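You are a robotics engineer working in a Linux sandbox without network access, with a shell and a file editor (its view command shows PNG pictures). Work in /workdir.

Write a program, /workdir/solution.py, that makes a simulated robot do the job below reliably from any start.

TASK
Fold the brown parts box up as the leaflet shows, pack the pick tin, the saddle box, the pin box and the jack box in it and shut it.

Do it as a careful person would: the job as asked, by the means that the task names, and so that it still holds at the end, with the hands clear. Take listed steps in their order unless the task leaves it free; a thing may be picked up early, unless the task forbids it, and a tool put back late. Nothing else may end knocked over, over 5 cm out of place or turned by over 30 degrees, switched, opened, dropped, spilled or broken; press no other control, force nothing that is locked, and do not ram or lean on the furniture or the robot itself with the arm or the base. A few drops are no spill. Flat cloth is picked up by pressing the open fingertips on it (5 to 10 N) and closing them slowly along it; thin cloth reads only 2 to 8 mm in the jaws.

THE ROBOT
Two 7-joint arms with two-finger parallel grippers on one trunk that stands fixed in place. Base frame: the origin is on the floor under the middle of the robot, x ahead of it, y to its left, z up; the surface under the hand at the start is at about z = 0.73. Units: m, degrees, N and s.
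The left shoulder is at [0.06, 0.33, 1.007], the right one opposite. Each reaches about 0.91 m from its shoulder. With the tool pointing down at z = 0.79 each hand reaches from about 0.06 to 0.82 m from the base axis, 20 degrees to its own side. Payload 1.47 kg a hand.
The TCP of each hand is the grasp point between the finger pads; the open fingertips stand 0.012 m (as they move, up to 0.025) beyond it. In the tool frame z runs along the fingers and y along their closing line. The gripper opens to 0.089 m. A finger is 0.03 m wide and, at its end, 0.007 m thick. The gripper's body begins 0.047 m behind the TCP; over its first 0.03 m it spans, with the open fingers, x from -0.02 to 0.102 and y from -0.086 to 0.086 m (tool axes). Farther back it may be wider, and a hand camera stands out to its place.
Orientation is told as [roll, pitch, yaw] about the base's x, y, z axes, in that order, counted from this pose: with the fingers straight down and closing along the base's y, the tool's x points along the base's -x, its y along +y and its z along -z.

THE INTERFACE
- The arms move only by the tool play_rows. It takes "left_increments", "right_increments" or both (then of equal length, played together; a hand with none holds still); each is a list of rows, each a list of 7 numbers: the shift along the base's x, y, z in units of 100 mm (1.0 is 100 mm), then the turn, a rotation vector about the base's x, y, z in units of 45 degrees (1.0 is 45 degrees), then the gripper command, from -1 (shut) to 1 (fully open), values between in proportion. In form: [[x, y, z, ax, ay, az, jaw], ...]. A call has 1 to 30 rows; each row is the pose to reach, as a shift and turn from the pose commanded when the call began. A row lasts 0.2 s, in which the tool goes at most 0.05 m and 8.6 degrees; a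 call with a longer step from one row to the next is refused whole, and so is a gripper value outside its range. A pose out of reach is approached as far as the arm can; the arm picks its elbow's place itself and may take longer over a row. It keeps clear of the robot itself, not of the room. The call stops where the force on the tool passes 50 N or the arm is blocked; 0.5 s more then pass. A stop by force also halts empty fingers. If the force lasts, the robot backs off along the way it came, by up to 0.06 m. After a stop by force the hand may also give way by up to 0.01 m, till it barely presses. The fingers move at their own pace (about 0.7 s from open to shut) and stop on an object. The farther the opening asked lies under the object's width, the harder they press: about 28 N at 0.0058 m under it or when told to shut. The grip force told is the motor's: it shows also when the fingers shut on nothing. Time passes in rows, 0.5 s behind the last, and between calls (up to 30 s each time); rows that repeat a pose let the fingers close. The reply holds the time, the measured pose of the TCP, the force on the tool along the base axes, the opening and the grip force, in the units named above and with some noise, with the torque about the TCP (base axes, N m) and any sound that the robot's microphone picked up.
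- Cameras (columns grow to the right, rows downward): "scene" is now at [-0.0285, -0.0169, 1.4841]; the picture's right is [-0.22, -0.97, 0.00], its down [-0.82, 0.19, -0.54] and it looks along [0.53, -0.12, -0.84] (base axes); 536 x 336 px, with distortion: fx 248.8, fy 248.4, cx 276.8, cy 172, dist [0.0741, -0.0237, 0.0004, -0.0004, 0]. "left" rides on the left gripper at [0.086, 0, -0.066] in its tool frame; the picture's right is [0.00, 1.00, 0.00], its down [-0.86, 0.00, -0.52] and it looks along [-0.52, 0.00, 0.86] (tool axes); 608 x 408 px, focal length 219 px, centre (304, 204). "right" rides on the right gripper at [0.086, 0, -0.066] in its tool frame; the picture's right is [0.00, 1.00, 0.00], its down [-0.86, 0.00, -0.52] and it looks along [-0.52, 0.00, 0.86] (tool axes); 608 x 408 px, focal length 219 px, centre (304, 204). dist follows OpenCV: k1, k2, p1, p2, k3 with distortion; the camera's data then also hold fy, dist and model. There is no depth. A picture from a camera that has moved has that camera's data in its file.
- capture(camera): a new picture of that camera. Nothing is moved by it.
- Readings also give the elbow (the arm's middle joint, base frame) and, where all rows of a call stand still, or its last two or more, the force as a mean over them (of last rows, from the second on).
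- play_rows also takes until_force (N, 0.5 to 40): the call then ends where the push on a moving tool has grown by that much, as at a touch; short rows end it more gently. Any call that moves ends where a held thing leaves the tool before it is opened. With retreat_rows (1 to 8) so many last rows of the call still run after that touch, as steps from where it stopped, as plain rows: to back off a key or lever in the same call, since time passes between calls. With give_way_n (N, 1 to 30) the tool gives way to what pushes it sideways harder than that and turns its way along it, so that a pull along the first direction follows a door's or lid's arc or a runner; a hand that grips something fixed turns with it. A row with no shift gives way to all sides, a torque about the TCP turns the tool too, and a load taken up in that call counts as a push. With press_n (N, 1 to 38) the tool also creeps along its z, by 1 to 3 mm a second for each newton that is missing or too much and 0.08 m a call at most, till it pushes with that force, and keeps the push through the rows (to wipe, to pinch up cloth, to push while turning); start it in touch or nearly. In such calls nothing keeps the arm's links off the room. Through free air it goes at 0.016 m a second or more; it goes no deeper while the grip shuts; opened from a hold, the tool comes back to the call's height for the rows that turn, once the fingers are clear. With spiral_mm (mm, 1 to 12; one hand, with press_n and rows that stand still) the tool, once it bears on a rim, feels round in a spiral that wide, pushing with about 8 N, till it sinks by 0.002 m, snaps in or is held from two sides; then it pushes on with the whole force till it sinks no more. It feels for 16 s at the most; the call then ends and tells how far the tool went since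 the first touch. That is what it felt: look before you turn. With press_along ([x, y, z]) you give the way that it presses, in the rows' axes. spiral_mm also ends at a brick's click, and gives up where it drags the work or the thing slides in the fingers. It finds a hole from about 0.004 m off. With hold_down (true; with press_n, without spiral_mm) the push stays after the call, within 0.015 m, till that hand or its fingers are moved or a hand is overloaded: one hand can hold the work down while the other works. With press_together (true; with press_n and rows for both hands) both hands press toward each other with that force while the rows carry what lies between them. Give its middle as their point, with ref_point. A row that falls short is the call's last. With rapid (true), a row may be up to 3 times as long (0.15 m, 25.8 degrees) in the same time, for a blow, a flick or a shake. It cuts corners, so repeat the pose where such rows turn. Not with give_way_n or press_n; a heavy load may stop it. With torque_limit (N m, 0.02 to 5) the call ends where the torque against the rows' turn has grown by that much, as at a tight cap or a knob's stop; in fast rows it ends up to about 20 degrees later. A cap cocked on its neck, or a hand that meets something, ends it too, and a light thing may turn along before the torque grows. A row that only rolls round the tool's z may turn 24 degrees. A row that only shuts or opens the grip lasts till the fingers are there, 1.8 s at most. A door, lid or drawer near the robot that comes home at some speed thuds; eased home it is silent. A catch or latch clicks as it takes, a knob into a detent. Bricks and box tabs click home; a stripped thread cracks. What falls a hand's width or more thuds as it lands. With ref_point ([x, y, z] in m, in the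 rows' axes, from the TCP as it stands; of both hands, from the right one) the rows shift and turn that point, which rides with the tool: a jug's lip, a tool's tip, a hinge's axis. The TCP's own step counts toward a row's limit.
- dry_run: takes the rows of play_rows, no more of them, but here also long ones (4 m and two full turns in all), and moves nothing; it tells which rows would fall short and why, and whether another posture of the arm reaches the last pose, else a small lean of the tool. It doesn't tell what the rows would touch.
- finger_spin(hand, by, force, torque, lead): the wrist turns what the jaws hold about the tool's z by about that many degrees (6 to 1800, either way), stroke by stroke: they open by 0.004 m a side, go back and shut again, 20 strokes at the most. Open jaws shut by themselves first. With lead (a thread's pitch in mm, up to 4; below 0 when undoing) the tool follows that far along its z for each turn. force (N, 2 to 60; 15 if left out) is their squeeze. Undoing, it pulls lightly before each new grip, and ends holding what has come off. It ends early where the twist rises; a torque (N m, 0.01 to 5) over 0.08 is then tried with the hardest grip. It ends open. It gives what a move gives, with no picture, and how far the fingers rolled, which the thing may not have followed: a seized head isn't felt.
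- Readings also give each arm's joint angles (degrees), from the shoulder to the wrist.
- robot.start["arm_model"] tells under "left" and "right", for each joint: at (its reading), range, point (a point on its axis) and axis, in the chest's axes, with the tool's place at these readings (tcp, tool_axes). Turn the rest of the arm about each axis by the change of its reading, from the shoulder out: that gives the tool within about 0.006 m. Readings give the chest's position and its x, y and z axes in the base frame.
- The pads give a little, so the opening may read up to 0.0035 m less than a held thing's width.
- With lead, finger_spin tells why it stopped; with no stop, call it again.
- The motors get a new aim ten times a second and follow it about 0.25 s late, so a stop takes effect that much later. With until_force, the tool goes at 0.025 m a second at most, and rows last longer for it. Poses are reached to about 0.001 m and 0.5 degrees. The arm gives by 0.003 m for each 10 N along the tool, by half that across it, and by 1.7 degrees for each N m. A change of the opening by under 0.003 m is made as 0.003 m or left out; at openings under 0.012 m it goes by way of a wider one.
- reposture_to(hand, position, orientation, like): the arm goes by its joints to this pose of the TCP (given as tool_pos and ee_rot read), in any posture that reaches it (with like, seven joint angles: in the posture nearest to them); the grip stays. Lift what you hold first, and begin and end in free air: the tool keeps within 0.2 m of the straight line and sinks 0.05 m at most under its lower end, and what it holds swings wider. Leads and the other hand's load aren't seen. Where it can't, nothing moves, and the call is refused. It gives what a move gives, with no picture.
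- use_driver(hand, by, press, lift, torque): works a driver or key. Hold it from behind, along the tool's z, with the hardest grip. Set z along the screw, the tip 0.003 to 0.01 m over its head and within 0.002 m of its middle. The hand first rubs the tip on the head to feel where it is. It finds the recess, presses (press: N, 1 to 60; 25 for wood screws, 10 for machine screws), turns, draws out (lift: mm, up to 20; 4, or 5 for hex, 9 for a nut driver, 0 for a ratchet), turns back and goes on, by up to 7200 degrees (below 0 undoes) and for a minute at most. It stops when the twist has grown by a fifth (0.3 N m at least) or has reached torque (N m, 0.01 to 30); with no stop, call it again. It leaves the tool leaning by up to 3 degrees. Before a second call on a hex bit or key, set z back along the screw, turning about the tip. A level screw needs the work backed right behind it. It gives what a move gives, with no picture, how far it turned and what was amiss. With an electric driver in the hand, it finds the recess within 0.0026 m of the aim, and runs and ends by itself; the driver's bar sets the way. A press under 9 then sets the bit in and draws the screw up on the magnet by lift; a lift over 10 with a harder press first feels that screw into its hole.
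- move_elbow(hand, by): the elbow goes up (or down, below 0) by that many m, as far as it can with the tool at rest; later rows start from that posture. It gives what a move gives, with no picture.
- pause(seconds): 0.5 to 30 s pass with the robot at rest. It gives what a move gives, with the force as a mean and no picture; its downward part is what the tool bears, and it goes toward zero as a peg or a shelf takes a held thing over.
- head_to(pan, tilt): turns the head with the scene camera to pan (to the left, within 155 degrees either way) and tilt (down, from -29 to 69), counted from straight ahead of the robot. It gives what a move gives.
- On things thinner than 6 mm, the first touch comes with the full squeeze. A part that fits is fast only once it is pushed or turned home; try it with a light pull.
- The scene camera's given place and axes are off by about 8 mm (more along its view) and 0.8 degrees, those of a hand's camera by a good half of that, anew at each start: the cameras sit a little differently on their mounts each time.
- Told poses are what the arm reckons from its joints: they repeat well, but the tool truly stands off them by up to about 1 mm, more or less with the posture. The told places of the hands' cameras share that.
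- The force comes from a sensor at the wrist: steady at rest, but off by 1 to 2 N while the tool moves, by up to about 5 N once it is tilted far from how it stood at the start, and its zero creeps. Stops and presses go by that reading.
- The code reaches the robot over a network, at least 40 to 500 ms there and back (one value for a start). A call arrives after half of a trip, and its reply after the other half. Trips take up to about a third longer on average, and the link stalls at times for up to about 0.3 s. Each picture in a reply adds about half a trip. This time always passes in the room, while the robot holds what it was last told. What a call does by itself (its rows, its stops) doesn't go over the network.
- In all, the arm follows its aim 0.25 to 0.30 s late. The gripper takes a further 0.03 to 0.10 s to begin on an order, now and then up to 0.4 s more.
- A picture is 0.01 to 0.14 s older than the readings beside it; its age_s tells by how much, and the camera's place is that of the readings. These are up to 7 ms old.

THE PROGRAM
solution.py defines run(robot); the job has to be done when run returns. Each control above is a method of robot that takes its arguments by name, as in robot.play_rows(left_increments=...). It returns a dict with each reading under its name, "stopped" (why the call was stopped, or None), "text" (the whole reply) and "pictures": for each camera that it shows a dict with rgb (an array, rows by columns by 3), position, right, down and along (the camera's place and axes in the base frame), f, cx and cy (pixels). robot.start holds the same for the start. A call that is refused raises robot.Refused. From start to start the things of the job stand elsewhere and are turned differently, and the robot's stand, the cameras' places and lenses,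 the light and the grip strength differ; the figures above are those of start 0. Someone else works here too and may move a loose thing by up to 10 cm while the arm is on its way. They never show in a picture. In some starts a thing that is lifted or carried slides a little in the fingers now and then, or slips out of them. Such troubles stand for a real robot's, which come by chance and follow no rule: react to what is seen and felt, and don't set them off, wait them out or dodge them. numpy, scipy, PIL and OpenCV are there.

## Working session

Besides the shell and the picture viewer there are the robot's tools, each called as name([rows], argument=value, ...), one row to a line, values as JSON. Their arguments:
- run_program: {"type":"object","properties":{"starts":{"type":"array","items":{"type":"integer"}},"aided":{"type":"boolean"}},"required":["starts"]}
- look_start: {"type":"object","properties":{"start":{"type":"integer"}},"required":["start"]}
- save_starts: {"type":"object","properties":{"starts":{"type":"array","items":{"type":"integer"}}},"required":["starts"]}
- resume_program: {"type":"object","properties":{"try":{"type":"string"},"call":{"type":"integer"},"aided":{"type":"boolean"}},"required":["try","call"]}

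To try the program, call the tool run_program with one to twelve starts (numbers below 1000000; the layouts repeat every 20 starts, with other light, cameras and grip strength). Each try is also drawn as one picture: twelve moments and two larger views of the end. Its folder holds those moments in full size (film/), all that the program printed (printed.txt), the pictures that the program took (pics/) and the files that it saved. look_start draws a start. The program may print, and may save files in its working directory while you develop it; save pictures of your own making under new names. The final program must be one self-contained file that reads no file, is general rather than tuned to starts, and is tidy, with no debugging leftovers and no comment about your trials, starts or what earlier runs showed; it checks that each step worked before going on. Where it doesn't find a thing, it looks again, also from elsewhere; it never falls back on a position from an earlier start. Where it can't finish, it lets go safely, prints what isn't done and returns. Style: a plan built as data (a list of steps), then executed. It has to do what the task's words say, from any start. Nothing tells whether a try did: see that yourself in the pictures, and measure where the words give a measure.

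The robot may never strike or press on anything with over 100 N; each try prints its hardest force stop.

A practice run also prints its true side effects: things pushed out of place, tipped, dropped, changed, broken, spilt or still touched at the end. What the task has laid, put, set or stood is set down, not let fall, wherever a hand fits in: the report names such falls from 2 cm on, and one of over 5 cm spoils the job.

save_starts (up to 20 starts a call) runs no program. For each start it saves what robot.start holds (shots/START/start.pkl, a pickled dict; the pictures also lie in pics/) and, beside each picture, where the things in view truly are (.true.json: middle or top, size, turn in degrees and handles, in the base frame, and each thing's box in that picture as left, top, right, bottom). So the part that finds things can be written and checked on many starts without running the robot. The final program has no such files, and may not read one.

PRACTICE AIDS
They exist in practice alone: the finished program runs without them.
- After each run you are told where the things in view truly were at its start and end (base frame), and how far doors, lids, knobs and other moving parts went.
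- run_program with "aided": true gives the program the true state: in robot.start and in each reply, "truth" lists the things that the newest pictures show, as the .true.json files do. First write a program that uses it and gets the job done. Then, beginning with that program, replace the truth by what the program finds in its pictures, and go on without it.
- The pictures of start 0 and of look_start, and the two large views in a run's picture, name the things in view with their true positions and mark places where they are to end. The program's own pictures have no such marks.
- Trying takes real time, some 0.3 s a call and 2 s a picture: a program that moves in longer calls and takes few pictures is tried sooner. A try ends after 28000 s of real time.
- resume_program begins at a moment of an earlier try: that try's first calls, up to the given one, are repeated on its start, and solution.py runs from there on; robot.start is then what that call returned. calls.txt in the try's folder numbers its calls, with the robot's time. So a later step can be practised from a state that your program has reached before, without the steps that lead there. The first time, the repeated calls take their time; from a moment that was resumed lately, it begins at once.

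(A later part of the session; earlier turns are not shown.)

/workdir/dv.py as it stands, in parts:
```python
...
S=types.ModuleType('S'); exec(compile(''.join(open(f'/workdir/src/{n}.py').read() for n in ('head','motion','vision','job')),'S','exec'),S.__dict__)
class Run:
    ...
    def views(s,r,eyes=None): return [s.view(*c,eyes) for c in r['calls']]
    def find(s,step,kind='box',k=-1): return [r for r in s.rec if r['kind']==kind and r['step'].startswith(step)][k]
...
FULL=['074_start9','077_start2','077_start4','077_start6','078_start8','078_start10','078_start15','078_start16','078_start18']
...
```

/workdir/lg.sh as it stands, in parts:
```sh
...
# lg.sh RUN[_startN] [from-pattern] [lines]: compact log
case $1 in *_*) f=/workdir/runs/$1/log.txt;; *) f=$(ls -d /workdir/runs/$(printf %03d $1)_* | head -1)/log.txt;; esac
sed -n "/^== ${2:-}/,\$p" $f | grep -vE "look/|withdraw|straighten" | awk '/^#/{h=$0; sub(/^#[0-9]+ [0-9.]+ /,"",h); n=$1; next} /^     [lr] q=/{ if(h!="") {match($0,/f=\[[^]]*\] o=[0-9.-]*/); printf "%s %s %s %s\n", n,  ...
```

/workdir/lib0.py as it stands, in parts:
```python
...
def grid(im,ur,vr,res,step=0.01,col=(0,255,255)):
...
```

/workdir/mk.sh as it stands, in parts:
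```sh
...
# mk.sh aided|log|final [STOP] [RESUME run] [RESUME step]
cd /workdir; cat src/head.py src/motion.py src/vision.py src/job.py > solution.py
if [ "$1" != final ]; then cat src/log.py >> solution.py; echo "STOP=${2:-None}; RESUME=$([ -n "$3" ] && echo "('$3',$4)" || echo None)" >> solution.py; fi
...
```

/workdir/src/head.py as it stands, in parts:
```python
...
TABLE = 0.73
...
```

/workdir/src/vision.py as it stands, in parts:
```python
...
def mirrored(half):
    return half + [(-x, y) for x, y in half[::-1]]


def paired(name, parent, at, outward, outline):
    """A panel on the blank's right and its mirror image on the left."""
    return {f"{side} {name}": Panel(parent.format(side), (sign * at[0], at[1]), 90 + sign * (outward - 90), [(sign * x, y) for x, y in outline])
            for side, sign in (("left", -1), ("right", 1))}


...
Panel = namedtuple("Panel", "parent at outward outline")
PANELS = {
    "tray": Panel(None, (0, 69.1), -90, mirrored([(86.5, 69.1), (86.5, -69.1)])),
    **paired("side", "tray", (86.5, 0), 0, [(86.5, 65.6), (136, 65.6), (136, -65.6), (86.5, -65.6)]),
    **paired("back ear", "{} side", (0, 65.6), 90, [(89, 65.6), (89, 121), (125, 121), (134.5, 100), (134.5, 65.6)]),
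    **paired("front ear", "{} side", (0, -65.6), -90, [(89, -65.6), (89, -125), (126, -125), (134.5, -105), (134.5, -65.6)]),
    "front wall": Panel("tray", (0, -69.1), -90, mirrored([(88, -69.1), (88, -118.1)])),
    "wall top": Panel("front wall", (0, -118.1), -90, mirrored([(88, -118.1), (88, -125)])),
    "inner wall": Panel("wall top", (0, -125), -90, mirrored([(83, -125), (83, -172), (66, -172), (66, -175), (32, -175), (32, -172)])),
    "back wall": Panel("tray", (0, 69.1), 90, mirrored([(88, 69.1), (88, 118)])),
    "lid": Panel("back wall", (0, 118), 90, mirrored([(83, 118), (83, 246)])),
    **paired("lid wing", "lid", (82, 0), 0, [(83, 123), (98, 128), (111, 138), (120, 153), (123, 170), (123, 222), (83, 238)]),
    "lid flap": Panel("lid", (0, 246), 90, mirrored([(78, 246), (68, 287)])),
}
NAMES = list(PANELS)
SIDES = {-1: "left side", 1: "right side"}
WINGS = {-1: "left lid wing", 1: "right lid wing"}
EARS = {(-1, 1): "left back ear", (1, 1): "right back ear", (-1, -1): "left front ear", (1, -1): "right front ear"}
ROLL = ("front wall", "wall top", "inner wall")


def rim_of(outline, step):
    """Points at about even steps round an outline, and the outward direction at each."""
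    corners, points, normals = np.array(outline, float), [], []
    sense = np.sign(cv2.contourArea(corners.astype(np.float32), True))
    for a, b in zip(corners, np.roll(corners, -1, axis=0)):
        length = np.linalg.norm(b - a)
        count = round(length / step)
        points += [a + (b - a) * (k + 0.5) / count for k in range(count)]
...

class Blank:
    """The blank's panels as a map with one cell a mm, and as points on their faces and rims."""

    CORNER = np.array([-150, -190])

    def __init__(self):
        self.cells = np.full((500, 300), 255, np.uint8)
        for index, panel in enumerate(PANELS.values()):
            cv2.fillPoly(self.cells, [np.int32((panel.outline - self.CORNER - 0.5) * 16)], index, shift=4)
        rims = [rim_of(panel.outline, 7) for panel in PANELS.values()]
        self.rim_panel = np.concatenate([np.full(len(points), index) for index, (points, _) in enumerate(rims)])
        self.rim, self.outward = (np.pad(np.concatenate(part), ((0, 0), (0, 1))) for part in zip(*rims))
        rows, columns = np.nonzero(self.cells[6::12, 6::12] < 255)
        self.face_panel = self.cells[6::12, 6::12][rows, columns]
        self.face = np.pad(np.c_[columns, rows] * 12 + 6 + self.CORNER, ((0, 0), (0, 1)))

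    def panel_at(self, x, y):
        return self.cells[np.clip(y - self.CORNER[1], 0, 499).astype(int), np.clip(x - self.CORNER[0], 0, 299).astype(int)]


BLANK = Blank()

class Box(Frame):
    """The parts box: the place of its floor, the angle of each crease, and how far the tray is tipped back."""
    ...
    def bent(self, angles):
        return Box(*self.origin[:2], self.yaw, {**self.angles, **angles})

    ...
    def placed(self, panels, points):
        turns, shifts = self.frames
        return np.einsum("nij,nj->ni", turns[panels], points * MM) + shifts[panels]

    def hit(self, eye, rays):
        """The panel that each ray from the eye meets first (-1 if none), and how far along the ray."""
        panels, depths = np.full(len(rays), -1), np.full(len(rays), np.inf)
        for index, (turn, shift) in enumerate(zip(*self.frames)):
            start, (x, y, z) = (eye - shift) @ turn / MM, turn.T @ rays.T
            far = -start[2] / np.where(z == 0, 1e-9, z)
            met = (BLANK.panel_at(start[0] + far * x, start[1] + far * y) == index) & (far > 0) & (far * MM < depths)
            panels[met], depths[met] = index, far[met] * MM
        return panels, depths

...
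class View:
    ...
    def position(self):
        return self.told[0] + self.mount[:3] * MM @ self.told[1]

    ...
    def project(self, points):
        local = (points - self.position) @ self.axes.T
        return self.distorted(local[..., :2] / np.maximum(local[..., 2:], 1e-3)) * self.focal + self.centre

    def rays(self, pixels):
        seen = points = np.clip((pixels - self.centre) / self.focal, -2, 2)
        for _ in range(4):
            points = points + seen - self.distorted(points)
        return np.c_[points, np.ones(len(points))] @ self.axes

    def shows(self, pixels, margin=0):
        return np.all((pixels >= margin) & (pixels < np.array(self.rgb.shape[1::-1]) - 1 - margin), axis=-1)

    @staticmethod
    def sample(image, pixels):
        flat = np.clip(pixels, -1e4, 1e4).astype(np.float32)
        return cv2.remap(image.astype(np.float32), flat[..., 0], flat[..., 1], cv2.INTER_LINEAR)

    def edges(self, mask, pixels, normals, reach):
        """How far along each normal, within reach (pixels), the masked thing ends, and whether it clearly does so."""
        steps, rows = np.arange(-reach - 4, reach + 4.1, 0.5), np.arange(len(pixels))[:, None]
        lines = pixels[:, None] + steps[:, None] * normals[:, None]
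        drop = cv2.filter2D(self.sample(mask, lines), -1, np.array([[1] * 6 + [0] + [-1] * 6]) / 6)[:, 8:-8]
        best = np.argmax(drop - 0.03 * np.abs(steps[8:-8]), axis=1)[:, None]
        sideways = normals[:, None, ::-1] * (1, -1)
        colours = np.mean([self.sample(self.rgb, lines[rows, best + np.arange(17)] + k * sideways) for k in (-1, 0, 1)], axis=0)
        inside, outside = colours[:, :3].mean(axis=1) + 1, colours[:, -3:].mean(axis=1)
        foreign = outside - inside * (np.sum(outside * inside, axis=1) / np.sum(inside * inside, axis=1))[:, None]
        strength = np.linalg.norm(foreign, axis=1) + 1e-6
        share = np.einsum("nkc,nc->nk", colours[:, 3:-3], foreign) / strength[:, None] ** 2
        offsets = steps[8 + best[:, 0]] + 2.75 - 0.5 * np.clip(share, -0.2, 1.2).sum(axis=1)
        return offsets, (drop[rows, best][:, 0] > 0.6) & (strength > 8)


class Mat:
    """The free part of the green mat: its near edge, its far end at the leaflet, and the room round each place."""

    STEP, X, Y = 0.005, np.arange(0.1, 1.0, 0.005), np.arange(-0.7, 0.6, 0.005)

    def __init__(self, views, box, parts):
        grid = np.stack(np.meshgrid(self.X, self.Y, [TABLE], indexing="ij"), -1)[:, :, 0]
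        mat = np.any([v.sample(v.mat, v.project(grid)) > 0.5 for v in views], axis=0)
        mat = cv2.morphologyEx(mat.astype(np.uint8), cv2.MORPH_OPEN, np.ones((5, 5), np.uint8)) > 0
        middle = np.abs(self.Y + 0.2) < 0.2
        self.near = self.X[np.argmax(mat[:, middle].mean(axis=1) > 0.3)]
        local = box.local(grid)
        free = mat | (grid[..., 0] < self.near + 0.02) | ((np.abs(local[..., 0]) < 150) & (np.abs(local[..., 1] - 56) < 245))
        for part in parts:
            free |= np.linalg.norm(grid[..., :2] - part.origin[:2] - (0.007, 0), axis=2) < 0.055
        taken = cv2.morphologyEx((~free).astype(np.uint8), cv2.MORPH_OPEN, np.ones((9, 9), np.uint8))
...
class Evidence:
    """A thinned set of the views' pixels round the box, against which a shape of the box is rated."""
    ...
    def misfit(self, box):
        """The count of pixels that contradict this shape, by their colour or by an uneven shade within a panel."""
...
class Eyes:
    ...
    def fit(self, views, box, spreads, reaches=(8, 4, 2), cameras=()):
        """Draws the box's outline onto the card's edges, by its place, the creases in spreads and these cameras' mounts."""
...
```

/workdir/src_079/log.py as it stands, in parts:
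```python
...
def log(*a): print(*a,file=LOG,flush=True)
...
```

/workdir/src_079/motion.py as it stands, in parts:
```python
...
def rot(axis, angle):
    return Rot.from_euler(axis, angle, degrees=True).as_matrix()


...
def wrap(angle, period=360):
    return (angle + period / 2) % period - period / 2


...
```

```bash
cd /workdir && python3 - <<'E'
s=open('src/vision.py').read()
s=s.replace("[(89, 65.6), (89, 121), (125, 121), (134.5, 100), (134.5, 65.6)]","[(89, 65.6), (89, 121.9), (124.3, 121.9), (134.1, 102), (134.1, 65.6)]")
s=s.replace("[(89, -65.6), (89, -125), (126, -125), (134.5, -105), (134.5, -65.6)]","[(89, -65.6), (89, -125.9), (124.3, -125.9), (134.1, -105.5), (134.1, -65.6)]")
s=s.replace("mirrored([(88, -118.1), (88, -125)])","mirrored([(84, -118.1), (84, -125)])")
s=s.replace("mirrored([(83, -125), (83, -172), (66, -172), (66, -175), (32, -175), (32, -172)])","mirrored([(84, -125), (81.3, -172.3), (66, -172.3), (64, -175.3), (32, -175.3), (30, -172.3)])")
s=s.replace("[(83, 123), (98, 128), (111, 138), (120, 153), (123, 170), (123, 222), (83, 238)]","[(82, 124), (94, 128.5), (106, 138.7), (116, 153), (123.3, 171), (123.3, 223.3), (82, 239.7)]")
s=s.replace("mirrored([(78, 246), (68, 287)])","mirrored([(77.7, 246), (65.8, 287)])")
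s+='''
    @staticmethod
    def search(views, box, unknown):
        """The likeliest places of a box of this shape anywhere on the table, leaving out the panels that are unknown."""
        step, span, rise = 0.008, 40, 0.02
        xs, ys = np.arange(0.2 - span * step, 0.85 + span * step, step), np.arange(-0.4 - span * step, 0.5 + span * step, step)
        known = ~np.isin(BLANK.face_panel, [NAMES.index(name) for name in unknown if name != "tray"])
        points = Box(0, 0, 0, box.angles).placed(BLANK.face_panel[known], BLANK.face[known])[::2]
        levels = np.round((points[:, 2] - TABLE) / rise).astype(int).clip(0)
        grids = [np.stack(np.meshgrid(xs, ys, [TABLE + 0.002 + level * rise], indexing="ij"), -1)[:, :, 0] for level in range(levels.max() + 1)]
        votes = [sum(v.sample(v.card - 2.0 * v.mat, v.project(grid)) for v in views) for grid in grids]
        found = []
        for yaw in range(-180, 180, 6):
            cells = np.round((points @ rot("z", yaw).T)[:, :2] / step).astype(int) + span
            total = sum(votes[level][i:i + len(xs) - 2 * span, j:j + len(ys) - 2 * span] for level, (i, j) in zip(levels, cells))
            i, j = np.unravel_index(total.argmax(), total.shape)
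            found.append((total[i, j], Box(xs[i + span], ys[j + span], yaw, box.angles)))
        best = []
        for _, place in sorted(found, key=lambda f: -f[0]):
            if all(abs(wrap(place.yaw - other.yaw)) > 25 for other in best):
                best.append(place)
        return best[:4]

    def shape(self, views, box, bent):
        """Tries the creases that may have been bent at all their angles, then fits the place and every angle; gives the misfit too."""
        evidence, spreads = Evidence(views, box), {name: 10.0 if name in bent else 1.0 for name in NAMES}
        for names, choices in CHOICES.items():
            if set(names) <= set(bent):
                box = min([box] + [box.bent(dict(zip(names, angles))) for angles in choices], key=evidence.misfit)
        box = self.fit(views, box, spreads)
        return evidence.misfit(box), box

    def find_box(self, views, old, bent=()):
        found = [self.shape(views, old, bent)] if old else [self.shape(views, place, ()) for place in self.search(views, Box(0, 0, 0, {}), ())]
        return min(found, key=lambda f: f[0])[1]
'''
s=s.replace('''ROLL = ("front wall", "wall top", "inner wall")
''','''ROLL = ("front wall", "wall top", "inner wall")

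# The angles that each crease, or run of creases, may stand at.
CHOICES = {
    **{(name,): [(a,) for a in range(0, 111, 10)] for name in (*SIDES.values(), *WINGS.values(), "lid flap")},
    **{(name,): [(a,) for a in range(-20, 111, 10)] for name in EARS.values()},
    ROLL: [(a, b, 0) for a in range(0, 61, 10) for b in range(0, 91, 15)] + [(a, 80, c) for a in (70, 90) for c in (10, 40, 70, 100)],
    ("tray", "back wall"): [(tipped * a, a) for a in range(0, 91, 6) for tipped in (0, 1)],
}
''')
open('src/vision.py','w').write(s)
E
cat >> dv.py <<'E'
SH={'left side':'LS','right side':'RS','left front ear':'LFE','right front ear':'RFE','left back ear':'LBE','right back ear':'RBE','front wall':'FW','wall top':'WT','inner wall':'IW','back wall':'BW','lid':'LID','left lid wing':'LW','right lid wing':'RW','lid flap':'FL','tray':'TR'}
def calibrated(R):
    r=R.find('find',kind='cal'); E=S.Eyes(None); t=S.Box(*r['true'][:3],{}); E.fit(R.views(r,E),t,{},reaches=(14,10,6,3,2),cameras=list(E.mounts)); return E
E
cat > t4.py <<'E'
from dv import *
for n in sys.argv[1:]:
    R=Run(n); E=calibrated(R); print(n)
    for k,r in enumerate(R.rec):
        if r['kind']!='box' or r['step'].startswith('set the') and 'tray' not in r['step'] or not r['old']: continue
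        vs=R.views(r,E); t=S.Box(*r['true']); t0=time.time()
        b=E.fit(vs,t,{k:10. for k in S.NAMES})
        res=[np.sum((v.project(b.placed(p,r_))-px)*nn,1) for v,p,r_,px,nn in E.matches]
        print(k,r['step'][:22].ljust(22),(b.origin-t.origin)[:2]*1e3,round(b.yaw-t.yaw,1),[round(float(np.median(abs(x))),2) for x in res],' '.join(f'{SH[k]}={t[k]:.0f}{b[k]-t[k]:+.0f}' for k in SH if abs(b[k]-t[k])>2.5),round(time.time()-t0,1))
E
python3 t3.py | cut -c1-330 | tail -32; python3 t4.py 078_start16 077_start4
```

```text
078_start10 [ 0.4 -1.4] -0.47 [0.09, 0.11, 0.15, 0.2, 0.21, 0.19, 0.19, 0.13]
078_start15 [-0.9  0.6] 0.58 [0.11, 0.17, 0.26, 0.15, 0.14, 0.31, 0.18, 0.16]
078_start16 [-0.   1.4] 0.27 [0.11, 0.14, 0.21, 0.15, 0.18, 0.31, 0.15, 0.14]
078_start18 [ 0.  -0.5] -0.4 [0.12, 0.21, 0.19, 0.24, 0.19, 0.2, 0.16, 0.12]
057_start0 [ 0.3 -0.6] -0.21 [0.11, 0.19, 0.36, 0.54, 0.18, 0.49, 0.21, 0.11]
059_start1 [ 0.2 -0.1] 0.15 [0.12, 0.25, 0.14, 0.23, 0.25, 0.22, 0.21, 0.11]

back ear (-0.0, 1.0): (92,122) -1.2/-1.1 (100,122) -0.1/0.2 (107,122) 0.2/0.2 (114,122) 0.4/0.4 (121,122) 0.2/0.3 
back ear (0.9, 0.4): (132,105) 0.0/-0.2 (129,112) 0.0/-0.2 (126,119) -0.2/-0.4 
back ear (1.0, -0.0): (134,69) 0.1/0.0 (134,76) -0.2/-0.3 (134,84) -0.1/-0.3 (134,91) -0.1/-0.1 (134,98) -0.1/-0.3 
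back wall (-0.0, 1.0): (84,118) -0.1/0.2 
front ear (-1.0, -0.0): (89,-123) -1.2/-0.9 
front ear (0.0, -1.0): (92,-126) 0.1/-0.3 (100,-126) 0.5/-0.0 (107,-126) 0.4/0.0 (114,-126) 0.4/-0.1 (121,-126) 0.3/-0.3 
front ear (0.9, -0.4): (126,-122) -0.2/-0.1 (129,-116) 0.0/-0.1 (132,-109) 0.1/0.1 
front ear (1.0, -0.0): (134,-102) -0.1/-0.1 (134,-96) -0.1/-0.0 (134,-89) -0.0/-0.2 (134,-82) -0.1/-0.1 (134,-76) -0.1/-0.1 (134,-69) 0.0/0.1 
front wall (0.0, -1.0): (84,-118) 2.4/1.9 
inner wall (-0.8, -0.6): (31,-174) -0.0/0.4 
inner wall (-0.0, -1.0): (35,-175) 0.3/-0.3 (42,-175) 0.5/-0.1 (48,-175) 0.5/-0.1 (54,-175) 0.3/-0.1 (61,-175) 0.1/-0.6 (0,-172) 0.4/-0.2 (7,-172) 0.5/0.0 (13,-172) 0.5/-0.0 (20,-172) 0.4/-0.0 (27,-172) 0.6/0.1 (70,-172) 0.4/0.0 (78,-172) 0.4/-0.3 
inner wall (0.8, -0.6): (65,-174) -0.2/-0.3 
inner wall (1.0, -0.1): (82,-169) -0.4/-0.1 (82,-162) -0.0/-0.1 (82,-155) 0.0/-0.0 (83,-149) 0.1/0.1 (83,-142) 0.1/0.1 (83,-135) 0.1/-0.0 (84,-128) -0.2/-0.2 
lid (0.0, 1.0): (80,246) 0.3/1.6 
lid (1.0, 0.0): (83,122) -0.1/0.5 (83,242) -0.1/0.5 
lid flap (0.0, 1.0): (0,287) -0.3/0.5 (7,287) -0.2/0.8 (14,287) -0.1/0.4 (21,287) -0.2/0.8 (28,287) -0.1/0.7 (35,287) -0.2/0.6 (42,287) -0.2/0.5 (48,287) -0.1/0.5 (55,287) -0.1/0.4 (62,287) -0.2/0.4 
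lid flap (1.0, 0.3): (77,249) -0.0/0.4 (75,256) -0.1/0.0 (73,263) -0.0/0.0 (71,270) -0.1/0.1 (69,277) -0.0/-0.2 (67,284) -0.2/-0.1 
lid wing (0.4, -0.9): (85,125) -0.7/-0.3 (91,127) -1.3/-0.7 
lid wing (0.4, 0.9): (120,225) 0.1/0.4 (113,227) 0.3/0.5 (106,230) 0.3/0.4 (99,233) 0.1/0.5 (92,236) 0.1/0.5 (85,238) 0.2/0.6 
lid wing (0.6, -0.8): (97,131) 0.3/-0.8 (103,136) -0.2/-0.2 
lid wing (0.8, -0.6): (108,142) -0.5/-0.6 (114,149) -0.8/-0.8 
lid wing (0.9, -0.4): (117,156) -0.7/-0.7 (120,162) -0.1/-0.1 (122,168) 0.2/0.3 
lid wing (1.0, 0.0): (123,175) -0.0/-0.1 (123,182) -0.0/-0.1 (123,190) -0.0/-0.2 (123,197) -0.1/-0.0 (123,205) -0.1/-0.1 (123,212) -0.0/-0.2 (123,220) -0.2/0.0 
side (1.0, -0.0): (136,-62) -0.2/-0.1 (136,-55) -0.1/-0.0 (136,-48) -0.2/-0.2 (136,-41) -0.1/0.1 (136,-34) -0.1/-0.1 (136,-28) -0.1/-0.2 (136,-21) -0.1/-0.3 (136,-14) -0.1/-0.1 (136,-7) -0.0/-0.1 (136,0) -0.1/-0.2 (136,7) -0.1/-0.2 (136,14) -0.1/-0.2 (136,21) -0.2/-0.1 (136,28) -0.1/-0.3 (136,34) -0.1/-0.4 (136,41) -0.1/-0.2 (13
wall top (1.0, -0.0): (84,-122) -0.4/-0.5 
078_start16
6 find the blank         [0.2 1.3] 0.3 [0.11, 0.14, 0.11]  0.1
39 raise the first side   [0.5 0.6] 0.2 [0.28, 0.14, 0.14] LS=49-3 LBE=0+3 BW=0+4 LW=0-12 RW=0-11 FL=-0-11 0.1
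41 raise the second side  [-0.2  1. ] 0.2 [0.37, 0.19, 0.19] LS=48-4 RS=44-3 LBE=0+3 BW=0+3 LID=-0+3 LW=0-11 RW=0-11 FL=-0-11 0.1
43 crease the sides       [-0.  1.] 0.3 [0.37, 0.24, 0.22] LW=0-9 RW=0-9 FL=-0-5 0.1
45 turn the front to the  [1.1 1.2] 0.4 [0.21, 0.24, 0.23]  0.1
47 fold the back ears in  [1.4 1. ] 0.4 [0.26, 0.25, 0.28] RFE=-12+3 LBE=78+5 FW=0+3 0.1
49 fold the front ears in [0.9 0.9] 0.3 [0.22, 0.26, 0.28] LFE=78-3 LBE=78+4 FW=0+4 WT=0-4 0.1
51 crease the wall top    [1.1 1.5] 0.3 [0.21, 0.28, 0.3] LFE=78-6 LBE=78+4 FW=2+5 WT=52-9 0.1
54 raise the front wall   [0.9 1. ] 0.4 [0.26, 0.45, 0.28] LBE=78+4 RBE=75-3 WT=52-11 IW=-0+14 0.1
56 roll the inner wall in [1.  0.8] 0.3 [0.26, 0.25, 0.19] LFE=90-5 LBE=78+5 RBE=75-4 FW=90+3 0.1
58 press the tabs home    [0.8 1. ] 0.3 [0.29, 0.3, 0.22] LFE=90-4 LBE=78+4 RBE=75-3 WT=85-5 0.1
60 fold the back wall up  [0.7 3.1] 0.1 [0.29, 0.29, 0.45] RS=89-3 LFE=90-6 RFE=90-6 LBE=85+11 RBE=85-4 WT=80-10 IW=99-7 0.1
62 fold the lid's flap    [-0.2  3.5] -0.1 [0.28, 0.45, 0.56] LS=89+3 LFE=90-5 RFE=90-8 WT=80-4 0.1
64 turn the wings to the  [0.4 2.7] 0.8 [0.32, 0.37, 0.57] RBE=85+7 WT=80-4 IW=99-4 0.1
66 fold the left lid wing [-0.1  1.5] 0.4 [0.33, 0.38, 0.42] RBE=85+7 WT=80-3 IW=99-4 0.1
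68 fold the right lid win [0.3 2.3] 0.5 [0.35, 0.32, 0.43] RFE=90-4 RBE=85+11 WT=80-4 IW=99-6 0.1
70 set the tray down      [1.1 0.1] 0.3 [0.37, 0.28, 0.25] LFE=90-4 FW=90+5 WT=80-24 IW=99+15 LW=86+5 FL=42-4 0.1
72 make sure of the tabs  [ 0.8 -0.3] 0.3 [0.34, 0.3, 0.26] LFE=90-4 FW=90+5 WT=80-25 IW=98+15 LW=86+3 FL=42-3 0.1
79 pack the saddle box    [ 0.6 -0.4] 0.3 [0.37, 0.31, 0.25] LFE=90-4 RBE=85-3 FW=90+5 WT=80-25 IW=98+16 LW=86+4 FL=42-3 0.1
86 pack the pin box       [ 0.7 -0.4] 0.3 [0.37, 0.3, 0.24] LFE=90-4 RBE=85-3 FW=90+5 WT=80-25 IW=98+16 LW=86+4 FL=42-4 0.1
93 pack the pick tin      [0.8 0. ] 0.3 [0.35, 0.3, 0.26] LFE=90-5 FW=90+4 WT=80-25 IW=98+16 LW=86+4 FL=42-3 0.1
100 pack the jack box      [ 0.8 -0.3] 0.3 [0.36, 0.29, 0.25] LFE=90-4 FW=90+5 WT=80-26 IW=98+15 LW=86+4 FL=42-3 0.1
103 shut the lid           [1.1 0.8] 0.4 [0.44, 0.33, 0.38] RFE=90-3 LBE=90-11 RBE=90-11 WT=81-29 IW=98+7 BW=89-3 LW=88-8 RW=88-4 0.1
077_start4
6 find the blank         [-0.9  0.1] -0.2 [0.17, 0.17, 0.2] WT=0-4 IW=0+5 0.1
33 raise the first side   [0.  0.3] -0.2 [0.18, 0.16, 0.24] RFE=0+10 0.1
35 raise the second side  [-0.4 -0.3] -0.1 [0.16, 0.22, 0.19] WT=-0-3 IW=-0-3 0.1
37 crease the sides       [-0.5  0. ] -0.3 [0.4, 0.21, 0.23] FW=0+3 IW=-0-4 0.1
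39 turn the front to the  [-0.1  0.1] 0.1 [0.26, 0.36, 0.32] WT=0+3 0.1
41 fold the back ears in  [0.1 0.1] 0.2 [0.31, 0.36, 0.38] RFE=-11+3 LBE=77+3 FW=0+5 WT=0-4 0.1
43 fold the front ears in [-0.4 -0.1] 0.1 [0.19, 0.31, 0.37] LFE=77-5 LBE=77+3 FW=0+4 WT=0-5 IW=-0+5 LW=0+11 0.1
45 crease the wall top    [-0.3  0.2] 0.1 [0.2, 0.38, 0.51] LFE=77-8 LBE=77+3 FW=7+7 WT=52-15 IW=0+8 LW=0+25 0.1
48 raise the front wall   [-0.4 -0. ] 0.1 [0.24, 0.46, 0.43] RS=79+3 LFE=77+6 WT=52-13 IW=-0+13 LW=0+26 0.1
50 roll the inner wall in [-0.6 -0. ] 0.1 [0.28, 0.32, 0.43] RS=90+3 LFE=90-5 RFE=90-4 WT=75-17 IW=104+10 LW=0+25 0.1
52 press the tabs home    [-0.3 -0.1] 0.2 [0.29, 0.32, 0.51] RS=90+3 LFE=90-5 RFE=90-4 LBE=77+3 WT=80-3 IW=99+14 LW=0+25 0.1
54 fold the back wall up  [-1.5  0.5] -0.4 [0.2, 0.32, 0.55] LFE=90-7 RFE=90-7 LBE=85+14 RBE=85+3 WT=79-13 IW=100+14 LW=0+15 RW=0-4 0.1
56 fold the lid's flap    [-1.5 -0.4] -0.3 [0.25, 0.35, 0.44] LFE=90-9 RFE=90-8 RBE=85+5 WT=79-5 IW=100+14 LW=0+22 RW=0-5 FL=47-4 0.1
58 turn the wings to the  [-1.1  0. ] 0.0 [0.33, 0.42, 0.48] LBE=85+3 RBE=85+12 FW=90+5 IW=100-8 0.1
60 fold the left lid wing [-1.5 -1.1] -0.4 [0.39, 0.43, 0.41] LBE=84+3 RBE=85+11 FW=90+6 WT=79-8 IW=100-6 LID=6-3 LW=90+3 0.1
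62 fold the right lid win [ 0.3 -0.1] -0.5 [0.38, 0.31, 0.47] LFE=90-5 RFE=90-4 RBE=85+3 WT=79-30 IW=100+5 0.1
64 bring the tray to the  [-0.2  0.7] -0.3 [0.35, 0.3, 0.26] LS=89-4 RS=90+3 LFE=90-4 RFE=90-5 LBE=85-10 RBE=86-3 WT=79-23 IW=100+15 LW=90+3 RW=92+5 0.1
66 make sure of the tabs  [-0.1  1. ] -0.2 [0.38, 0.31, 0.26] LS=89-7 RS=90+3 RFE=90-5 LBE=85-14 RBE=86-3 WT=79-16 IW=100+21 LW=90+3 RW=92+6 0.1
73 pack the saddle box    [-0.2  0.8] -0.2 [0.41, 0.35, 0.25] LS=89-6 RS=90+3 RFE=90-5 LBE=85-12 RBE=86-3 WT=79-17 IW=100+21 LW=90+3 RW=92+5 0.1
80 pack the pin box       [-0.1  0.8] -0.1 [0.39, 0.36, 0.28] LS=89-6 RS=90+3 RFE=90-5 LBE=85-13 WT=79-17 IW=100+19 LW=90+3 RW=92+6 0.1
86 pack the pick tin      [-0.3  0.7] -0.1 [0.41, 0.32, 0.25] LS=89-6 RS=90+3 RFE=90-5 LBE=85-12 RBE=86-3 WT=79-17 IW=100+20 LW=90+3 RW=92+6 0.1
93 pack the pick tin      [-0.2  0.4] -0.2 [0.42, 0.34, 0.25] LS=89-5 RS=90+4 RFE=90-3 LBE=85-11 RBE=86-4 WT=79-17 IW=100+21 LW=90+3 RW=92+6 0.1
100 pack the jack box      [-0.1  0.2] -0.3 [0.45, 0.36, 0.26] LS=89-5 RS=90+4 RFE=90-3 LBE=85-12 RBE=86-4 WT=79-18 IW=100+21 LW=90+3 RW=92+6 0.1
103 shut the lid           [-0.1  0.9] -0.2 [0.32, 0.35, 0.35] LS=90-10 LFE=90-5 RFE=90-7 LBE=89-8 RBE=89-10 WT=79-18 IW=100+10 LID=94-3 RW=92-5 FL=86-5 0.1
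```

```bash
cd /workdir && cat > t5.py <<'E'
from dv import *
import collections
D=collections.defaultdict(list); B=S.BLANK
for n in FULL:
    R=Run(n); E=calibrated(R)
    for r in R.rec:
        if r['kind']!='box' or not r['old'] or not any(r['step'].startswith(s) for s in sys.argv[1:]): continue
        vs=R.views(r,E); t=S.Box(*r['true']); b=E.fit(vs,t,{'tray':.3,'back wall':.3},reaches=(4,3))
        for v,p,r_,px,nn in E.matches:
            if v.camera=='scene' or not len(p): continue
            idx=[np.argmin(np.linalg.norm(B.rim[:,:2]-q[:2],axis=1)+100*(B.rim_panel!=pp)) for q,pp in zip(r_,p)]
            P=b.placed(p,r_); a=v.project(P); k=np.sum((v.project(b.placed(p,r_+B.outward[idx]))-a)*nn,1); kz=np.sum((v.project(b.placed(p,r_+S.UP))-a)*nn,1); e=np.sum((px-a)*nn,1)
            for i,x,kk,z in zip(idx,e,k,kz):
                nm=S.NAMES[B.rim_panel[i]].replace('left ','').replace('right ',''); h=np.hypot(kk,z)
                D[(nm,float(round(B.outward[i,0]*np.sign(B.rim[i,0]),1))+0.,float(round(B.outward[i,1],1))+0.)].append((x/h,np.degrees(np.arctan2(z,kk)),abs(B.rim[i,0]),B.rim[i,1]))
for k in sorted(D):
    a=np.array(D[k])
    if len(a)<25: continue
    print(k,' '.join(f'{lo+15}:{np.median(a[m,0]):.1f}({m.sum()})' for lo in range(-90,90,30) for m in [(a[:,1]>=lo)&(a[:,1]<lo+30)] if m.sum()>5),' | ',' '.join(f'{y:.0f}:{np.median(a[a[:,3]==y,0]):.1f}' for y in np.unique(a[:,3]) if k[1]>.9 and k[0] in('front wall','back wall','wall top','lid','tray') and (a[:,3]==y).sum()>4))
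E
python3 t5.py "turn the front" "fold the back ears" "fold the front ears" ; echo; python3 t5.py "crease the wall" "raise the front"; echo;  python3 t5.py "press the" "make sure" "fold the lid" "fold the left"
```

```text
('back ear', -1.0, 0.0) -75:-0.2(85) 45:-1.1(26)  |  
('back ear', 0.0, -1.0) -75:-0.1(84) -45:0.1(23) -15:1.7(39)  |  
('back ear', 0.0, 1.0) -75:-0.7(12) -15:-0.0(41) 75:-1.2(12)  |  
('back ear', 0.9, 0.4) -75:0.4(7) -45:-0.7(23) -15:-1.1(21)  |  
('back ear', 1.0, 0.0) -75:1.2(6) -45:-1.0(160)  |  
('back wall', 1.0, 0.0) -15:-1.7(330) 45:-0.7(138)  |  73:-0.5 80:-0.5 87:-0.9 94:-1.5 101:-1.7 108:-1.8 115:-1.9
('front ear', -1.0, 0.0) -75:-0.6(233) 45:-1.3(49) 75:-1.8(14)  |  
('front ear', 0.0, -1.0) -75:-1.5(79) -15:-0.9(22) 75:-1.3(92)  |  
('front ear', 0.0, 1.0) -75:0.5(72) -15:2.0(14)  |  
('front ear', 0.9, -0.4) -45:-0.9(23) -15:-0.4(24) 15:-0.2(43)  |  
('front ear', 1.0, 0.0) -75:0.3(13) -45:-0.6(183) -15:-1.1(51) 75:-0.3(30)  |  
('front wall', 1.0, 0.0) -15:-0.2(255) 45:0.3(80)  |  -115:-0.7 -108:-0.5 -101:-0.5 -94:0.0 -87:0.4 -80:0.7 -73:0.1
('inner wall', -0.8, -0.6) -45:0.0(27) 15:-0.3(54) 45:0.5(27)  |  
('inner wall', 0.0, -1.0) -15:0.5(621) 45:0.4(614)  |  
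('inner wall', 0.8, -0.6) -15:-0.3(27) 15:0.5(27) 45:-0.0(54)  |  
('inner wall', 1.0, -0.1) -15:-0.8(254) 45:0.5(346)  |  
('lid', 0.0, 1.0) -15:1.5(54) 45:-0.2(54)  |  
('lid', 1.0, 0.0) -15:0.1(72) 45:1.2(115)  |  122:1.5 235:2.9 242:-0.0
('lid flap', 0.0, 1.0) -15:0.3(513) 45:-0.1(252) 75:-0.2(261)  |  
('lid flap', 1.0, 0.3) -15:-0.3(161) 15:-0.1(151) 45:0.1(324)  |  
('lid wing', 0.4, -0.9) -45:-0.1(25) 15:0.3(27) 45:0.1(54)  |  
('lid wing', 0.4, 0.9) -15:0.0(162) 15:0.9(125) 45:0.2(191) 75:0.2(130)  |  
('lid wing', 0.6, -0.8) -45:-0.2(52) -15:-1.8(6) 15:-0.2(54) 45:0.3(54)  |  
('lid wing', 0.8, -0.6) -45:-0.8(54) -15:0.5(6) 15:-0.8(84) 45:-0.6(54)  |  
('lid wing', 0.9, -0.4) -45:-0.4(75) -15:-0.2(6) 15:-0.4(151) 45:-0.4(75)  |  
('lid wing', 1.0, 0.0) -15:-0.2(378) 45:0.0(219)  |  
('side', -1.0, 0.0) -75:0.5(1024)  |  
('side', 0.0, -1.0) -45:0.7(53)  |  
('side', 0.0, 1.0) -75:0.9(26) -45:0.2(118)  |  
('side', 1.0, 0.0) -45:-0.7(872)  |  
('tray', 1.0, 0.0) -15:1.7(1076) 45:3.8(27)  |  -66:4.0 -66:1.8 -59:1.8 -52:2.0 -45:1.6 -38:1.5 -31:1.7 -24:1.7 -17:1.6 -10:1.8 -3:2.1 3:2.1 10:1.6 17:1.6 24:1.3 31:1.7 38:1.4 45:1.6 52:1.6 59:1.4 66:3.7 66:1.2
('wall top', 1.0, 0.0) -15:0.0(36) 45:1.6(45)  |  -122:0.8

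('back ear', 0.0, -1.0) -75:0.1(92) -45:0.4(6) -15:1.9(69)  |  
('back ear', 1.0, 0.0) -45:-0.6(74)  |  
('back wall', 1.0, 0.0) -15:-1.8(252) 45:-0.7(126)  |  73:-1.0 80:-1.2 87:-1.2 94:-1.7 101:-1.6 108:-1.7 115:-1.9
('front ear', 0.0, 1.0) -75:-0.3(101) -15:0.5(115)  |  
('front ear', 1.0, 0.0) -15:-0.5(84)  |  
('front wall', 0.0, -1.0) -45:0.3(225) -15:2.5(33)  |  
('front wall', 1.0, 0.0) -15:-0.5(252) 45:1.0(91)  |  -115:0.1 -108:0.0 -101:-0.2 -94:-0.2 -87:-0.2 -80:-0.1 -73:-0.6
('inner wall', -0.8, -0.6) -75:1.6(8) -15:-0.3(24) 15:1.7(17) 75:0.3(9)  |  
('inner wall', 0.0, -1.0) -75:1.3(168) -15:0.8(221) 15:0.8(180) 75:0.0(45)  |  
('inner wall', 0.0, 1.0) -75:1.3(240)  |  
('inner wall', 0.8, -0.6) -75:1.7(8) -15:-0.6(18) 15:1.4(18)  |  
('inner wall', 1.0, -0.1) -75:-1.6(18) -45:0.3(56) -15:-1.6(126) 15:0.9(102) 75:0.4(31)  |  
('lid', 0.0, 1.0) -15:1.7(36) 45:-0.2(36)  |  
('lid', 1.0, 0.0) -15:0.3(54) 45:0.8(72)  |  122:1.6 235:2.8 242:0.0
('lid flap', 0.0, 1.0) -15:0.5(342) 45:-0.1(173) 75:-0.2(169)  |  
('lid flap', 1.0, 0.3) -15:-0.2(108) 15:-0.1(95) 45:0.0(216)  |  
('lid wing', 0.4, -0.9) -45:-0.0(18) 15:0.1(18) 45:0.0(36)  |  
('lid wing', 0.4, 0.9) -15:0.2(108) 15:1.1(84) 45:0.1(120) 75:0.3(93)  |  
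('lid wing', 0.6, -0.8) -45:-0.3(36) 15:-0.3(36) 45:0.0(36)  |  
('lid wing', 0.8, -0.6) -45:-1.0(36) 15:-0.8(68) 45:-0.7(36)  |  
('lid wing', 0.9, -0.4) -45:-0.5(54) 15:-0.4(101) 45:-0.6(46)  |  
('lid wing', 1.0, 0.0) -15:-0.2(252) 45:-0.1(138)  |  
('side', -1.0, 0.0) -75:0.6(684)  |  
('side', 0.0, -1.0) -75:-2.2(69) -45:0.4(40) -15:0.3(76)  |  
('side', 0.0, 1.0) -75:0.5(18) -45:0.4(116)  |  
('side', 1.0, 0.0) -45:-0.3(641)  |  
('tray', 1.0, 0.0) -15:1.8(720) 45:4.3(36)  |  -66:4.8 -66:0.4 -59:1.2 -52:1.3 -45:1.4 -38:2.0 -31:2.2 -24:2.1 -17:2.1 -10:2.0 -3:2.2 3:1.9 10:2.0 17:1.9 24:1.9 31:2.1 38:1.7 45:1.7 52:1.5 59:1.4 66:4.0 66:1.0
('wall top', 0.0, 1.0) -75:-0.0(216)  |  
('wall top', 1.0, 0.0) -75:-2.1(8) -45:2.3(9) -15:-0.9(18) 75:2.9(8)  |  -122:-0.1

('back ear', 0.0, -1.0) -75:-1.0(54) -45:-0.5(33) 15:1.5(28)  |  
('back ear', 1.0, 0.0) -45:-1.4(41) -15:-0.9(71)  |  
('back wall', 0.0, -1.0) -45:1.8(23)  |  
('back wall', 0.0, 1.0) -75:-0.6(81) 15:-1.8(14)  |  
('back wall', 1.0, 0.0) -75:-2.6(45) -45:-1.4(56) -15:-1.6(315) 15:-1.0(7) 45:-0.8(113)  |  73:-1.3 80:-1.6 87:-1.7 94:-1.5 101:-1.5 108:-1.4 115:-1.4
('front ear', 0.0, 1.0) -15:0.9(12) 15:2.9(13)  |  
('front wall', 0.0, -1.0) -75:0.2(201) -45:-0.0(143) -15:0.2(216) 15:1.8(8)  |  
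('front wall', 0.0, 1.0) -75:-0.5(200) -45:-0.2(375) -15:0.5(262)  |  
('front wall', 1.0, 0.0) -75:0.2(68) -45:-0.0(149) -15:-0.8(151) 15:1.6(31)  |  -115:0.1 -108:-0.5 -101:-0.6 -94:-0.1 -87:-0.3 -80:0.0 -73:-0.6
('inner wall', 0.0, -1.0) 15:1.1(39)  |  
('inner wall', 0.0, 1.0) -15:0.5(8) 15:1.9(227)  |  
('lid', 0.0, -1.0) -75:-0.5(72)  |  
('lid', 0.0, 1.0) -45:2.3(81) -15:1.2(12) 15:0.7(11) 45:0.8(59)  |  
('lid', 1.0, 0.0) -75:-1.2(107) -45:0.9(16) -15:0.1(304) 15:0.0(14) 45:0.8(61)  |  122:0.7 129:1.1 129:0.7 136:0.9 143:-0.4 150:-0.3 157:0.1 164:-0.1 171:-0.8 171:0.4 178:-0.2 186:-0.1 193:-0.7 193:0.3 200:-0.4 207:-0.4 214:-0.4 221:-0.4 228:-0.4 235:0.1 235:-0.5 242:0.3
('lid flap', 0.0, 1.0) -75:1.1(138) -15:-0.1(286) 15:0.3(255) 45:-0.1(97) 75:-0.3(57)  |  
('lid flap', 1.0, 0.3) -75:0.3(48) -45:-0.3(52) -15:-0.4(157) 15:0.3(126) 45:0.0(151)  |  
('lid wing', -1.0, 0.0) -75:0.1(255) -15:0.1(106)  |  
('lid wing', 0.4, -0.9) -45:0.4(35) -15:0.0(30) 15:0.7(6) 45:0.7(39)  |  
('lid wing', 0.4, 0.9) -45:0.7(73) -15:0.1(95) 15:0.4(139) 45:0.8(202) 75:-0.1(18)  |  
('lid wing', 0.6, -0.8) -45:0.0(71) -15:-1.7(6) 15:0.3(14) 45:0.3(46)  |  
('lid wing', 0.8, -0.6) -45:-0.6(75) 15:-0.4(39) 45:-0.4(48)  |  
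('lid wing', 0.9, -0.4) -75:-1.0(6) -45:-0.2(85) -15:2.0(21) 15:-0.3(60) 45:0.1(60)  |  
('lid wing', 1.0, 0.0) -45:-0.4(131) -15:0.2(210) 45:0.4(200)  |  
('side', -1.0, 0.0) -75:-0.4(664) -45:1.2(304) -15:2.4(89) 15:1.8(51)  |  
('side', 0.0, 1.0) -45:-0.2(37) -15:-0.2(63)  |  
('side', 1.0, 0.0) -75:-0.8(55) -45:-0.5(401) -15:-0.4(304)  |  
('tray', 0.0, -1.0) -75:-0.5(259) -45:0.2(375) -15:0.2(200)  |  
('tray', 0.0, 1.0) -45:0.7(48)  |  
('tray', 1.0, 0.0) -75:1.5(84) -45:0.9(320) -15:0.8(694) 15:3.2(9) 45:2.7(6)  |  -66:0.0 -66:0.2 -59:0.5 -52:0.4 -52:0.3 -45:0.5 -45:0.6 -38:0.6 -31:0.5 -24:0.7 -24:0.6 -17:0.8 -10:0.7 -10:1.1 -3:0.8 3:0.9 10:0.9 10:1.6 17:1.3 24:1.5 24:2.1 31:1.5 38:1.7 45:2.8 45:1.4 52:1.2 52:2.6 59:0.9 66:2.2 66:0.6
('wall top', 0.0, -1.0) -75:0.0(71) -45:1.3(7)  |  
('wall top', 0.0, 1.0) -75:-0.7(306) -45:0.5(200)  |  
('wall top', 1.0, 0.0) -75:0.1(17) -45:2.4(19)  |  -122:0.8
```

```bash
cd /workdir && python3 - <<'E'
s=open('src/vision.py').read()
a=s.index('PANELS = {'); b=s.index('NAMES = list')
s=s[:a]+'''PANELS = {
    "tray": Panel(None, (0, 69.1), -90, mirrored([(88, 69.6), (88, -69.6)])),
    **paired("side", "tray", (86.5, 0), 0, [(85.8, 66), (135.6, 66), (135.6, -66), (85.8, -66)]),
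    **paired("back ear", "{} side", (0, 65.6), 90, [(89, 64.5), (89, 121.9), (124.3, 121.9), (133.8, 102), (133.8, 64.5)]),
    **paired("front ear", "{} side", (0, -65.6), -90, [(89, -64.5), (89, -125.9), (124.3, -125.9), (133.8, -105.5), (133.8, -64.5)]),
    "front wall": Panel("tray", (0, -69.1), -90, mirrored([(87.8, -69), (87.8, -119)])),
    "wall top": Panel("front wall", (0, -118.1), -90, mirrored([(85, -118), (85, -126)])),
    "inner wall": Panel("wall top", (0, -125), -90, mirrored([(84, -123.5), (81.3, -172.6), (66, -172.6), (64, -175.5), (32, -175.5), (30, -172.6)])),
    "back wall": Panel("tray", (0, 69.1), 90, mirrored([(86.5, 68.5), (86.5, 118)])),
    "lid": Panel("back wall", (0, 118), 90, mirrored([(83.2, 118), (83.2, 247.5)])),
    **paired("lid wing", "lid", (82, 0), 0, [(82, 124.5), (94, 128.8), (106, 139), (115.5, 153.3), (123.3, 171), (123.3, 223.5), (82, 240)]),
    "lid flap": Panel("lid", (0, 246), 90, mirrored([(77.7, 246), (65.8, 287)])),
}
'''+s[b:]
a=s.index('class Blank:'); b=s.index('BLANK = Blank()')
s=s[:a]+'''class Blank:
    """The blank's panels as masks with one cell a mm, and as points on their faces and rims."""

    CORNER = np.array([-150, -190])

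    def __init__(self):
        self.masks = [cv2.fillPoly(np.zeros((500, 300), np.uint8), [np.int32((panel.outline - self.CORNER - 0.5) * 16)], 1, shift=4) > 0
                      for panel in PANELS.values()]
        rims = [rim_of(panel.outline, 7) for panel in PANELS.values()]
        self.rim_panel = np.concatenate([np.full(len(points), index) for index, (points, _) in enumerate(rims)])
        self.rim, self.outward = (np.pad(np.concatenate(part), ((0, 0), (0, 1))) for part in zip(*rims))
        self.face_panel, rows, columns = np.nonzero(np.array(self.masks)[:, 6::12, 6::12])
        self.face = np.pad(np.c_[columns, rows] * 12 + 6 + self.CORNER, ((0, 0), (0, 1)))

    def covers(self, panel, x, y):
        return self.masks[panel][np.clip(y - self.CORNER[1], 0, 499).astype(int), np.clip(x - self.CORNER[0], 0, 299).astype(int)]


'''+s[b:]
s=s.replace("(BLANK.panel_at(start[0] + far * x, start[1] + far * y) == index)","BLANK.covers(index, start[0] + far * x, start[1] + far * y)")
open('src/vision.py','w').write(s)
E
cat > t6.py <<'E'
from dv import *
import matplotlib; matplotlib.use('Agg'); import matplotlib.pyplot as P
f,ax=P.subplots(3,3,figsize=(19,14)); rng=np.random.default_rng(0)
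for n in FULL:
    R=Run(n); E=calibrated(R); near=float([l for l in open(R.dir+'/log.txt') if l.startswith('mat ')][0].split()[1])
    for r in [r for r in R.rec if r['kind']=='box'][4::3]:
        t=S.Box(*r['true'])
        for c,v in enumerate(R.views(r,E)):
            H,W=v.light.shape; px=np.stack(np.meshgrid(np.arange(W),np.arange(H)),-1).reshape(-1,2); rays=v.rays(px); m=(t.hit(v.position,rays)[0]>=0).reshape(H,W).astype(np.uint8)
            g=(v.position+rays*((.73-v.position[2])/rays[:,2:])).reshape(H,W,3); out=cv2.dilate(m,np.ones((7,7)))==0
            wood=out&(abs(g[...,0]-near+.008)<.006)&(abs(g[...,1])<.35)&(v.tint[...,0]>.3); mat=out&(g[...,0]>near+.02)&(cv2.dilate(m,np.ones((31,31)))>0)
            white=out&(g[...,0]<near-.03)&(cv2.dilate(m,np.ones((61,61)))>0)
            for mm,col in ((cv2.erode(m,np.ones((5,5)))>0,'b'),(wood,'r'),(mat,'g'),(white,'k')):
                i=np.flatnonzero(mm)
                if len(i):
                    i=rng.choice(i,40); T=v.tint.reshape(-1,2)[i]; L=v.light.ravel()[i]
                    ax[0,c].plot(T[:,0],T[:,1],col+'.',ms=2); ax[1,c].plot(T[:,0]-T[:,1],L,col+'.',ms=2);ax[2,c].plot(T[:,0],L,col+'.',ms=2)
for a in ax.ravel(): a.grid()
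for a in ax[0]: a.set_xlim(-.5,1); a.set_ylim(-1,.5)
for a in ax[1]: a.set_xlim(-.6,1.8); a.set_ylim(-2.5,1)
for a in ax[2]: a.set_xlim(-.6,1); a.set_ylim(-2.5,1)
P.tight_layout(); P.savefig('v/a.png',dpi=90)
E
python3 t6.py
```

```text
Traceback (most recent call last):
  File "/workdir/t6.py", line 2, in <module>
    import matplotlib; matplotlib.use('Agg'); import matplotlib.pyplot as P
    ^^^^^^^^^^^^^^^^^
ModuleNotFoundError: No module named 'matplotlib'
```

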